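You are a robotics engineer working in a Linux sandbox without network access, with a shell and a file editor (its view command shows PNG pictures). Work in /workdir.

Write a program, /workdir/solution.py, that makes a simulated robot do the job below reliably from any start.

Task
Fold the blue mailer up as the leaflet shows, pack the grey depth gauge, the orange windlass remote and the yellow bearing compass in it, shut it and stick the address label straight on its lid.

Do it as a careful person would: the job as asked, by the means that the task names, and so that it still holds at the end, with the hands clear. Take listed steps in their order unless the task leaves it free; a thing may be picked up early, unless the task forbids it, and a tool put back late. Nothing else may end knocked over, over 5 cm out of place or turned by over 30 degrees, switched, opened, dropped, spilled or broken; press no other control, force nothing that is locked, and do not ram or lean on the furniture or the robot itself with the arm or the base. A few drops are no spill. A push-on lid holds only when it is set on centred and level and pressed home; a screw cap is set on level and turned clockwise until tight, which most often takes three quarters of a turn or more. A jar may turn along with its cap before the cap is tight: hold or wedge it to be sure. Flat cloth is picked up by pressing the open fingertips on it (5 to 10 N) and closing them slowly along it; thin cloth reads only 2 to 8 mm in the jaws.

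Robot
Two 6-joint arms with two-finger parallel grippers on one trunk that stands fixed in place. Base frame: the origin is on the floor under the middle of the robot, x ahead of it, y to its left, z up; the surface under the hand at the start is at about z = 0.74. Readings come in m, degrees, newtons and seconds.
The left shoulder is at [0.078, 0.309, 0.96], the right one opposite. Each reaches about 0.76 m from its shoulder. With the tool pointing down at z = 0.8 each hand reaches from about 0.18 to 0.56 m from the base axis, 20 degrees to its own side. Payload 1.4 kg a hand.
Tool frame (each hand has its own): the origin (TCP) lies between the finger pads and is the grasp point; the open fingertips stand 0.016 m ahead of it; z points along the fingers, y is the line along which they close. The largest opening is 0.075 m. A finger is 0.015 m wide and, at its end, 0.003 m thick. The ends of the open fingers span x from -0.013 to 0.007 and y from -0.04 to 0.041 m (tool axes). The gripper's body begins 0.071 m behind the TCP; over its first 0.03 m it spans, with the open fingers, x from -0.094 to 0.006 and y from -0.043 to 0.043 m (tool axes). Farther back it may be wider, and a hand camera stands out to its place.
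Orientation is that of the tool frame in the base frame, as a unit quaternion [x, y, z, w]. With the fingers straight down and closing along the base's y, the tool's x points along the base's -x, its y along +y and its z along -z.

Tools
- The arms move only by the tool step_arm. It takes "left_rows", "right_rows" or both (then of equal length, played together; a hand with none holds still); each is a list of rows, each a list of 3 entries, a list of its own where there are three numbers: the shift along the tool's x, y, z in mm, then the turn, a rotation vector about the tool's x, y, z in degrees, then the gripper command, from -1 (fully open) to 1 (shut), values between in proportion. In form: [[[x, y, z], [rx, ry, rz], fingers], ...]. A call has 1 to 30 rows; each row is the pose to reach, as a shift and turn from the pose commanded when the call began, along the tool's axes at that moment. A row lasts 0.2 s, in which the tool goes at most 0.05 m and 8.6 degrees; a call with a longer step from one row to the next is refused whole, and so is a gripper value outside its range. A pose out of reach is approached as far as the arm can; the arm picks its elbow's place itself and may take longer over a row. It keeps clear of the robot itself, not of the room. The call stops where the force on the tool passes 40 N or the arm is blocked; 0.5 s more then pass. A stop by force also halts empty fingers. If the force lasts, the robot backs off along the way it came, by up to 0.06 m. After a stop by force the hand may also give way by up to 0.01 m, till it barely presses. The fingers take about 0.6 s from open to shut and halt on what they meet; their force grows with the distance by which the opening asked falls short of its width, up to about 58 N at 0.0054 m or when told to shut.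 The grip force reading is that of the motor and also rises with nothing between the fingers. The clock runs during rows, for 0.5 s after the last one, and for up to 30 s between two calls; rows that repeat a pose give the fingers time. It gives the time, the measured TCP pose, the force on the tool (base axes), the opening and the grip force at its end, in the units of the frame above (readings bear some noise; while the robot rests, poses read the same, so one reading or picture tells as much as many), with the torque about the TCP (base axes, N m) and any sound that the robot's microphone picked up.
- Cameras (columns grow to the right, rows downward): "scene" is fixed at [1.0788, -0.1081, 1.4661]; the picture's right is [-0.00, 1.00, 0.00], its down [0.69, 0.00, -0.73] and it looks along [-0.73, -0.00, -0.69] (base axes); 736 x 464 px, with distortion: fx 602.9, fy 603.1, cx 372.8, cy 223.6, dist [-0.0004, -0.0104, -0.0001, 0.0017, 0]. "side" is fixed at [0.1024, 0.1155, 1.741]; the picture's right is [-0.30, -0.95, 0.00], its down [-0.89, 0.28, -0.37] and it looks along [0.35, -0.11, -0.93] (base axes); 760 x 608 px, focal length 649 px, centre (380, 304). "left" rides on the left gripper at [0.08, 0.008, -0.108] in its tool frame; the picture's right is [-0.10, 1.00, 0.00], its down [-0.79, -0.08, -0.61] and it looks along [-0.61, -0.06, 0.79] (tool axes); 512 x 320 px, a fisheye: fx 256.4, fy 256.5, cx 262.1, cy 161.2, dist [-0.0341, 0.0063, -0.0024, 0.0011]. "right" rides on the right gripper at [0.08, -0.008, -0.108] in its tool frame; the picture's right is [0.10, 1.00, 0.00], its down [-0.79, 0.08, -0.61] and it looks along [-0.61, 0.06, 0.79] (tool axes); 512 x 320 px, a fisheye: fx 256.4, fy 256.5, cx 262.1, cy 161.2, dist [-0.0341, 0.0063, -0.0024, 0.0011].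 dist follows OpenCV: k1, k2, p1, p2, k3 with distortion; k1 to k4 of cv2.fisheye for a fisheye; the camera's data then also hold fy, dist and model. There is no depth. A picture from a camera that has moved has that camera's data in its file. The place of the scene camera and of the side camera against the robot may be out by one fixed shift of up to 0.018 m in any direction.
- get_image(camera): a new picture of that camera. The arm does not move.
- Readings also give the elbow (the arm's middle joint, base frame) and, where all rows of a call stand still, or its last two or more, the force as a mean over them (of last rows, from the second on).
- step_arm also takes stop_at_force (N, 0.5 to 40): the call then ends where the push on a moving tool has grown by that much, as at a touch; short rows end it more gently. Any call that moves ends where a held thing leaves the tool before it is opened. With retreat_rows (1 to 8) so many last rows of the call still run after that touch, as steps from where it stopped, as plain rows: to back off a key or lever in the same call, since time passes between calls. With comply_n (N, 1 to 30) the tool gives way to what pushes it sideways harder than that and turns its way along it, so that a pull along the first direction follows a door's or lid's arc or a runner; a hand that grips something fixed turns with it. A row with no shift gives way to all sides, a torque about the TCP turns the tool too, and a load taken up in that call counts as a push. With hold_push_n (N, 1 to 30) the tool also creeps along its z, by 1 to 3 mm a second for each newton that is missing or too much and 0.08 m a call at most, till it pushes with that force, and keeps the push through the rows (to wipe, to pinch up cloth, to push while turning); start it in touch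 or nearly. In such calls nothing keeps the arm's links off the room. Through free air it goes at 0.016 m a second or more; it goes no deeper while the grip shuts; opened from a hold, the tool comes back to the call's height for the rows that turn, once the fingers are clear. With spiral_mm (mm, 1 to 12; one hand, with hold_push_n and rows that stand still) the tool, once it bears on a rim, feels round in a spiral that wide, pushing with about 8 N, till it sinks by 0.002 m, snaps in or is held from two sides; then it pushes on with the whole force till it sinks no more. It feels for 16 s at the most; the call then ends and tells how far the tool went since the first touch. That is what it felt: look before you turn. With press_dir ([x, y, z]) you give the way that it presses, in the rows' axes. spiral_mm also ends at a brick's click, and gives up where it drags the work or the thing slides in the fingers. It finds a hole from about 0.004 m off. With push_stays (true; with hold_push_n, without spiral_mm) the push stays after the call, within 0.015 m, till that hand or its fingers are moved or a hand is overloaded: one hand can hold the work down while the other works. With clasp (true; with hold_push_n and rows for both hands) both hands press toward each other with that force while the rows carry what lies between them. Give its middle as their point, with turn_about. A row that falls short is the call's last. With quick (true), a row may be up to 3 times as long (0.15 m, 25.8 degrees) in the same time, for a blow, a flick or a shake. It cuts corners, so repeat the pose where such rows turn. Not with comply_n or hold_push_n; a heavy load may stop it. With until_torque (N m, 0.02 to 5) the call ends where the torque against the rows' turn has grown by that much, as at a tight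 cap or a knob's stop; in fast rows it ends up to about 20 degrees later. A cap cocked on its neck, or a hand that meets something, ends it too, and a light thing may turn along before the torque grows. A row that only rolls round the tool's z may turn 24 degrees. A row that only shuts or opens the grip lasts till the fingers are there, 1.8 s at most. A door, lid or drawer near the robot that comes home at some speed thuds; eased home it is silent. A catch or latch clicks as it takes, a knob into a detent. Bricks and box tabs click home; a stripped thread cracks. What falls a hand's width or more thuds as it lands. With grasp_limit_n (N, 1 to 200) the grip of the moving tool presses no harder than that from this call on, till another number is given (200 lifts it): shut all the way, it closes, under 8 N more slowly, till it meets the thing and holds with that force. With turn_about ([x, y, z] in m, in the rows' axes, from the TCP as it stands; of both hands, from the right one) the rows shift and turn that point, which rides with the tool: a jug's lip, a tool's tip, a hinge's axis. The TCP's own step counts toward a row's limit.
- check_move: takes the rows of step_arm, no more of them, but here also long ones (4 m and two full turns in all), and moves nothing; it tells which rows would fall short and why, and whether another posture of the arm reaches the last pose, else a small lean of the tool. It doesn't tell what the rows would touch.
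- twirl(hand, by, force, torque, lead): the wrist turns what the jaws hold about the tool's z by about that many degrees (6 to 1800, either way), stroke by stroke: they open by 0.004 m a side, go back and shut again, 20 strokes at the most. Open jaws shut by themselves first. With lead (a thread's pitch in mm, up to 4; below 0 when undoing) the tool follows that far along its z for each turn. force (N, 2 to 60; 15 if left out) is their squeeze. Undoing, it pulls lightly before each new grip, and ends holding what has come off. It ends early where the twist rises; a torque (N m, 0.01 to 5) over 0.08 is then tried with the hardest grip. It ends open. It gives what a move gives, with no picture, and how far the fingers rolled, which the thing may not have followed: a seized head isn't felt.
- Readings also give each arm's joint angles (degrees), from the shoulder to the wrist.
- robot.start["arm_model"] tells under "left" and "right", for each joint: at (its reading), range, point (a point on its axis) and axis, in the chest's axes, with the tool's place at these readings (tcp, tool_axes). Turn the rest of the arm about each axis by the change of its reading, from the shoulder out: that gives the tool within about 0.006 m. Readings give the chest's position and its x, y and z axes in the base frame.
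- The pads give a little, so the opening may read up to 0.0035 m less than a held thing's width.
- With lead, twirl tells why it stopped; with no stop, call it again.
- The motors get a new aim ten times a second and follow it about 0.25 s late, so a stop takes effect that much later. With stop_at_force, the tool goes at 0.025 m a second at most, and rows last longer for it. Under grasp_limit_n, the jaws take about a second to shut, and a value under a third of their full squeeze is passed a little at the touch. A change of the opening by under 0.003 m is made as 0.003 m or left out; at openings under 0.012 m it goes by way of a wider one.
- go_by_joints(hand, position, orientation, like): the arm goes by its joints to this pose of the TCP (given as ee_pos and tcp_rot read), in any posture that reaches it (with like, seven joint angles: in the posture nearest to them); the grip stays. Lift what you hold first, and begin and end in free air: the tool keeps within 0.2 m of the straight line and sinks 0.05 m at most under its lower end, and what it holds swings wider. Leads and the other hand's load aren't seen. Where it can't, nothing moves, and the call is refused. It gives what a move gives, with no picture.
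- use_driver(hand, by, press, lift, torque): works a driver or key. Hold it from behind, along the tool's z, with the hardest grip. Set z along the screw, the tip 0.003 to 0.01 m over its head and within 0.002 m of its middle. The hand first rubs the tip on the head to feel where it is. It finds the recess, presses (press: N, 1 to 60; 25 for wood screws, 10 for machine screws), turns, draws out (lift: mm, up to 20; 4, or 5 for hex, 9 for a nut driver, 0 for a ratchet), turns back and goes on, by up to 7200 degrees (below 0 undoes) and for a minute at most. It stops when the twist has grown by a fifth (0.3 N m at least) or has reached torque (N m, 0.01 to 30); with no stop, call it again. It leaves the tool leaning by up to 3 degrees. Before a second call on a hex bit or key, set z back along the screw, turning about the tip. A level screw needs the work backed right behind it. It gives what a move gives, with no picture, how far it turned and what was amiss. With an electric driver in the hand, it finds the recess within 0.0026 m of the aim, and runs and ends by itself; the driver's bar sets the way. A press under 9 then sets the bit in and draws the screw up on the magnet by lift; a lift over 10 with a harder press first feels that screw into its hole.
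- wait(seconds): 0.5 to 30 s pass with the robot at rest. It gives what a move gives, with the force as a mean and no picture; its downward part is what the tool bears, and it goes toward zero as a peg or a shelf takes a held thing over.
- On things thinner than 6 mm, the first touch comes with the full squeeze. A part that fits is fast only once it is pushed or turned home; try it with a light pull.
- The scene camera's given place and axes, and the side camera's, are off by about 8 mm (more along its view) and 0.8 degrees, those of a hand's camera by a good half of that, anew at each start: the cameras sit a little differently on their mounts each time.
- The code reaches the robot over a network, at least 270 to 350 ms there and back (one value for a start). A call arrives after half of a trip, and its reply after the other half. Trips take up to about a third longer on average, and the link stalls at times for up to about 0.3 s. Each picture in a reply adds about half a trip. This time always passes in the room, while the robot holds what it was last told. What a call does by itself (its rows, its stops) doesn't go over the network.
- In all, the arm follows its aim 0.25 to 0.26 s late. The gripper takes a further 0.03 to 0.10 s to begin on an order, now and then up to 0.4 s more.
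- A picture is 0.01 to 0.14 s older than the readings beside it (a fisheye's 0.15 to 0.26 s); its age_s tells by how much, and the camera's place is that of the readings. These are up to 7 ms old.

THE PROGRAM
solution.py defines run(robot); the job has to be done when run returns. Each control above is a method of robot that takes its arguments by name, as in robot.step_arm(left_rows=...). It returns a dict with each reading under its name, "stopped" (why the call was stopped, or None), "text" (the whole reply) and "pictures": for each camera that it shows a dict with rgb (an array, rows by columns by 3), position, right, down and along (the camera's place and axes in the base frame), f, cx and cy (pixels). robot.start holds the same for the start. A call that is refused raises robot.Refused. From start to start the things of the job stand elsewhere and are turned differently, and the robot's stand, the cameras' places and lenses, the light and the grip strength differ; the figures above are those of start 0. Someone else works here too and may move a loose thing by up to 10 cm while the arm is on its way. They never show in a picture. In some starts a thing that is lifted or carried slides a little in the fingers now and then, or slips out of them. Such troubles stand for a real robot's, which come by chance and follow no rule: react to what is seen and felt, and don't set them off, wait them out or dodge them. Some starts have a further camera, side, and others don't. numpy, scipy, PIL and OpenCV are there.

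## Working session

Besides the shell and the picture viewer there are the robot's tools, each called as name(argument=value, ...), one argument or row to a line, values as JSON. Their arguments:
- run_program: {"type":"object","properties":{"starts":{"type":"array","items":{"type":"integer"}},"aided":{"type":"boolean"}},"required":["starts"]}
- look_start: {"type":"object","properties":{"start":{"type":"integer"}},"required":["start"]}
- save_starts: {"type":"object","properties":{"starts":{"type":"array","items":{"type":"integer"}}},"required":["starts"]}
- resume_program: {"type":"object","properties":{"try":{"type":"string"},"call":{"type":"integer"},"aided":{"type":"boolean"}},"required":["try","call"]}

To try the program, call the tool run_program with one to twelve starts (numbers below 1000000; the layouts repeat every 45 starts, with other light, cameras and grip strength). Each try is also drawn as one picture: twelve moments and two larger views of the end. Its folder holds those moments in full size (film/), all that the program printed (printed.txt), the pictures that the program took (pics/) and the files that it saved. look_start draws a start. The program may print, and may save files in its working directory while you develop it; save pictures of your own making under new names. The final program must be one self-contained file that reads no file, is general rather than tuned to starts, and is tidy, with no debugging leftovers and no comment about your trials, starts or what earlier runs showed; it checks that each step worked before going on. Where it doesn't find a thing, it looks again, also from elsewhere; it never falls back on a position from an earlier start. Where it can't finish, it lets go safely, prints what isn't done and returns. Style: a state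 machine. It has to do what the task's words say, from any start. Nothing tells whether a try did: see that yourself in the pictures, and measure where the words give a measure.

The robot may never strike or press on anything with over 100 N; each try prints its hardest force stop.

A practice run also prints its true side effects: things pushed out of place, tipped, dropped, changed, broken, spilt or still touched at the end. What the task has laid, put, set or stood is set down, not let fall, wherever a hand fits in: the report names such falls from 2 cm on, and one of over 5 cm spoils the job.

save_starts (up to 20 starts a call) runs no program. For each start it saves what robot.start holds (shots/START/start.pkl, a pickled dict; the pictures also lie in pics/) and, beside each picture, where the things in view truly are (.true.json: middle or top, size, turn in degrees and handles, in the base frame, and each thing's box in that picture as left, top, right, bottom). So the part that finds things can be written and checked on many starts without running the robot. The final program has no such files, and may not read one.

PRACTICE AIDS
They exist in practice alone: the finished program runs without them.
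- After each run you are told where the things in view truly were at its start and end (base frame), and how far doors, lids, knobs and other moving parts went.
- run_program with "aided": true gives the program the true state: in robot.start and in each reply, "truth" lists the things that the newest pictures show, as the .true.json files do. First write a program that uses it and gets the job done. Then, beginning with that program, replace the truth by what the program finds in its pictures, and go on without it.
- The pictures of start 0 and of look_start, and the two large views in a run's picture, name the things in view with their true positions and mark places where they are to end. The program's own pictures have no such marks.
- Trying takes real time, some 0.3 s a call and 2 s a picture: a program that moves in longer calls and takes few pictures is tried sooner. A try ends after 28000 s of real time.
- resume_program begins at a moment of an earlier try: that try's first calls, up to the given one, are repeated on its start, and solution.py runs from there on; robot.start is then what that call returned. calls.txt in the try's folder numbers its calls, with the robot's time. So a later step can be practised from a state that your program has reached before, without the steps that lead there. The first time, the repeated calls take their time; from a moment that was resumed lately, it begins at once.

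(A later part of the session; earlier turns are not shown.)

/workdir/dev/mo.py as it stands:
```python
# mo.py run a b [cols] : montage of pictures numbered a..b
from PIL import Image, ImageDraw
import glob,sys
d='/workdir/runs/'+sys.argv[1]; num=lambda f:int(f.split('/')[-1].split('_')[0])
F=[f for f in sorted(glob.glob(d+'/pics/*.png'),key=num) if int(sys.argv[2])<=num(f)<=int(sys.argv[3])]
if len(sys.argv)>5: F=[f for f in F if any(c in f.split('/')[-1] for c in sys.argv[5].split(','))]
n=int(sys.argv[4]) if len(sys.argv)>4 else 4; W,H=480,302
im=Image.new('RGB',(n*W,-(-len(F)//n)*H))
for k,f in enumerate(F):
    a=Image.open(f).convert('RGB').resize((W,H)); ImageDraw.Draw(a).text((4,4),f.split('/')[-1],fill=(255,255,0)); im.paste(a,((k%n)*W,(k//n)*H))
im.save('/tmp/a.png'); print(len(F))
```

View /tmp/ends.png

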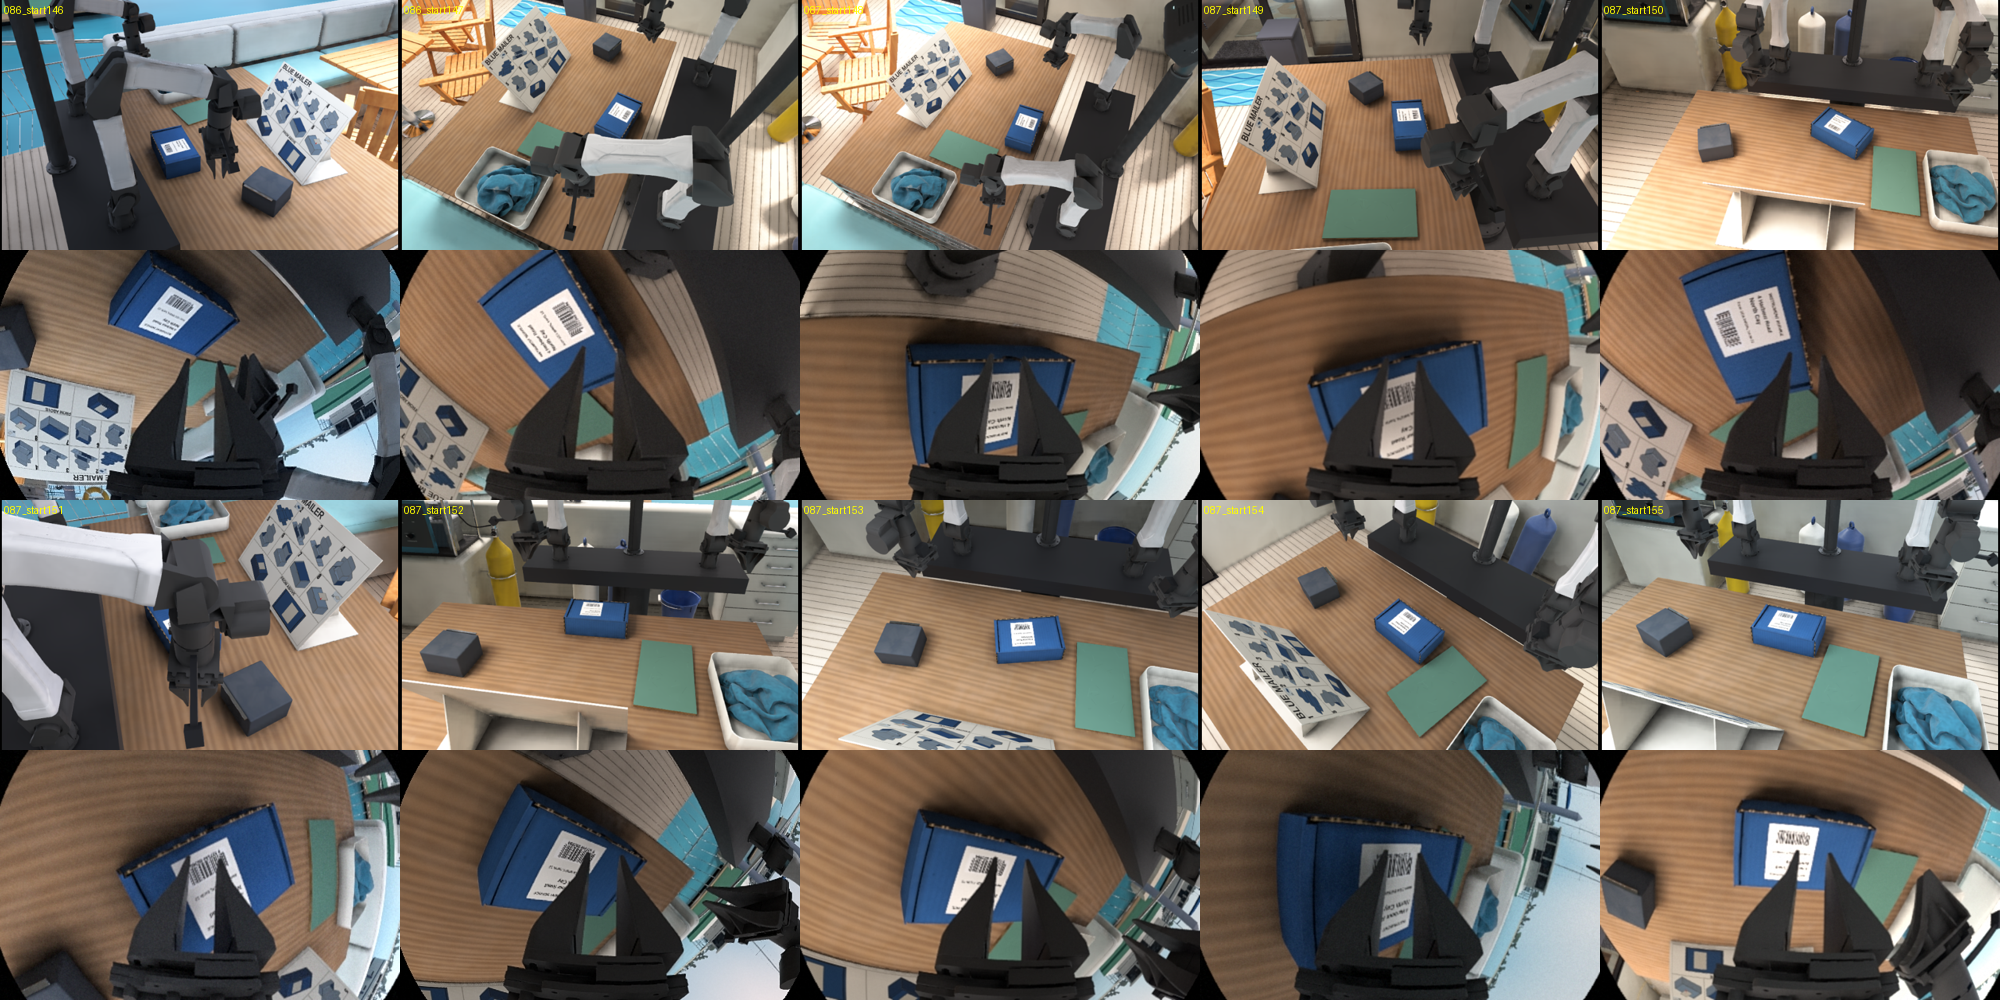

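View /workdir/runs/087_start150/film.png

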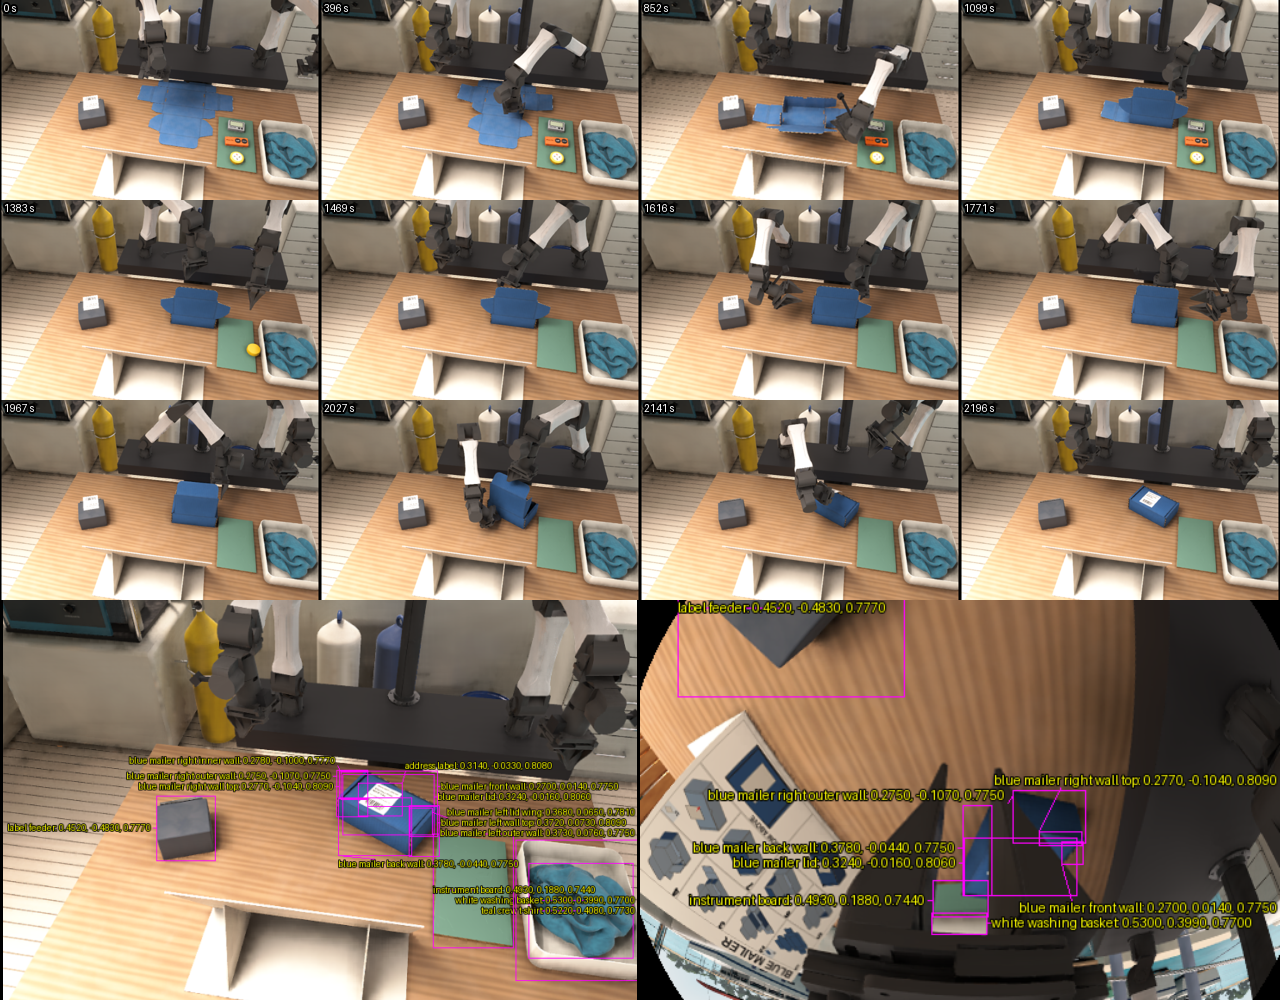

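View /workdir/runs/087_start152/film.png

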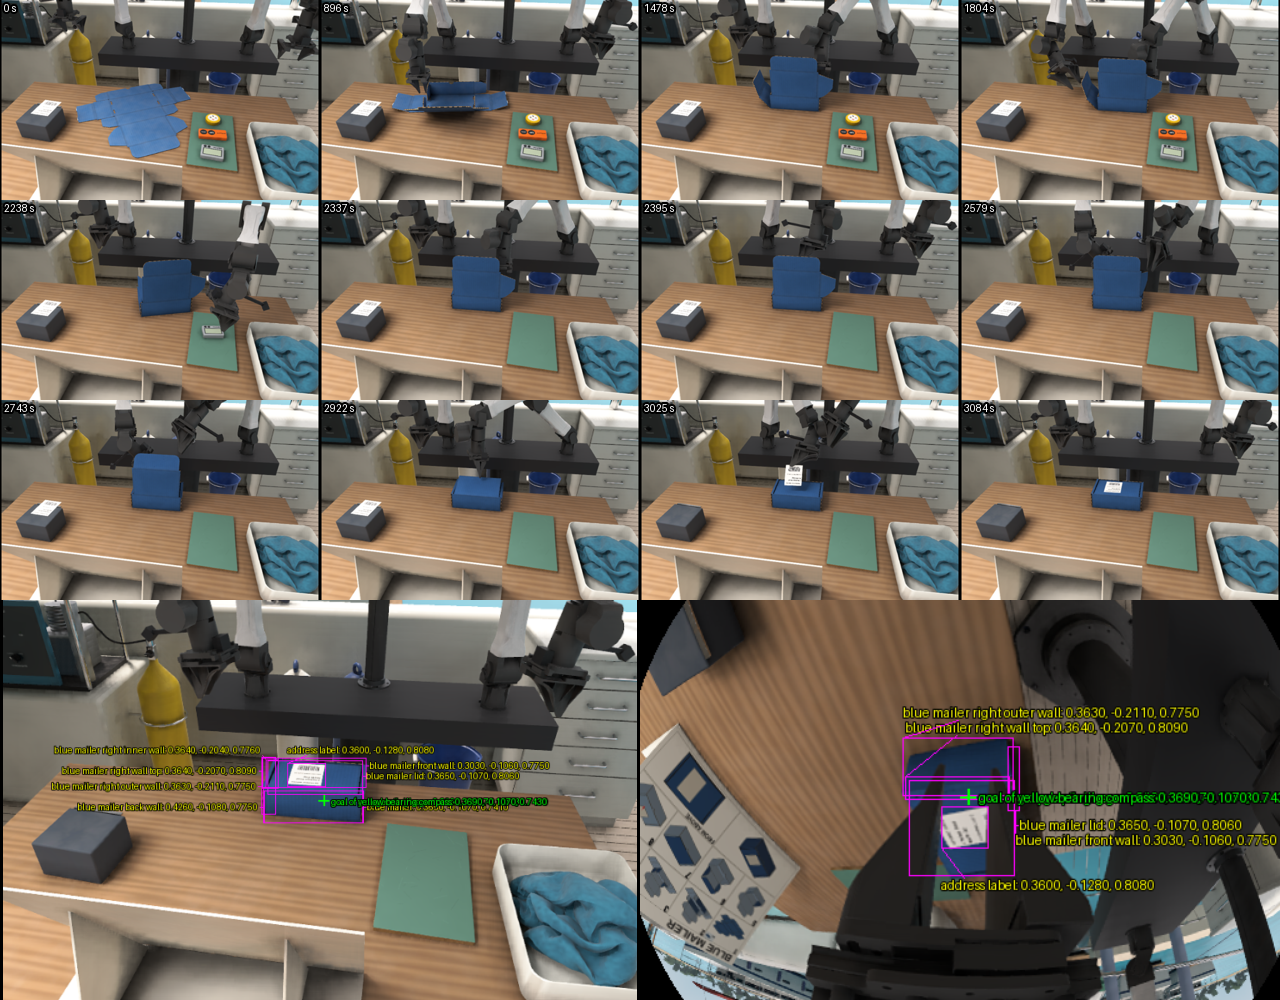

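```bash
cd /workdir/dev; a=$(awk '$2>1465{print $1; exit}' ../runs/087_start150/calls.txt); python3 mo.py 087_start150 $((a+20)) $((a+110)) 4 left,right; cd /workdir; wc -l solution.py; grep -n "print(" solution.py | cut -c1-150
```

```text
14
3228 solution.py
2875:                print(f'The {side} wall does not lock.')
2990:            print(f'The {name} has slipped out of the fingers.')
3135:            print('The label is still on the feeder.')
3166:            print('The label is not on the lid; it may have stuck to a finger.')
3222:            print(f'Setback at "{state}": {setback}')
3225:        print('The mailer is folded, packed, shut and labelled.')
3228:        print(f'Stopped. Not done: {", ".join(job.left_to_do()) or "nothing"}.')
```

View /tmp/a.png

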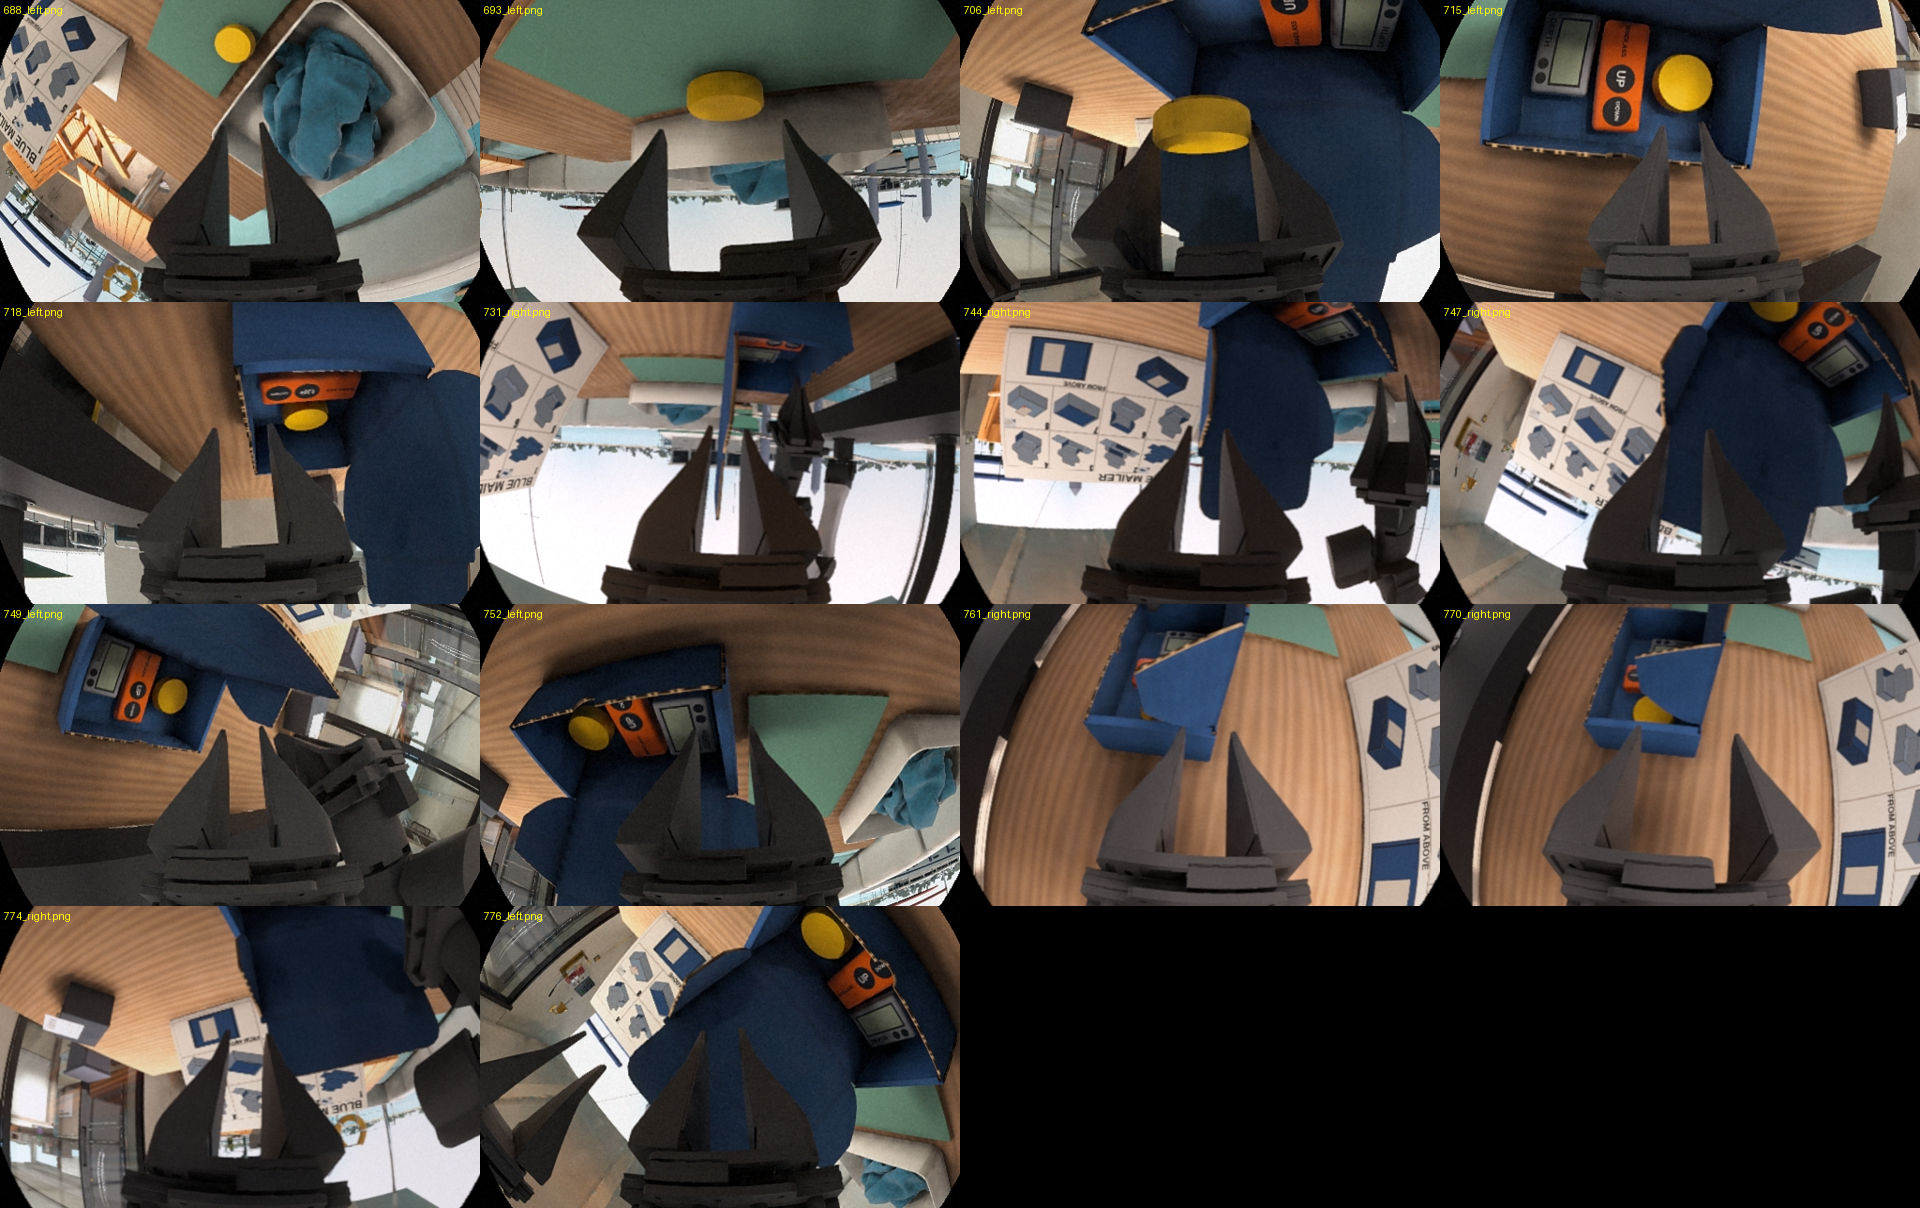

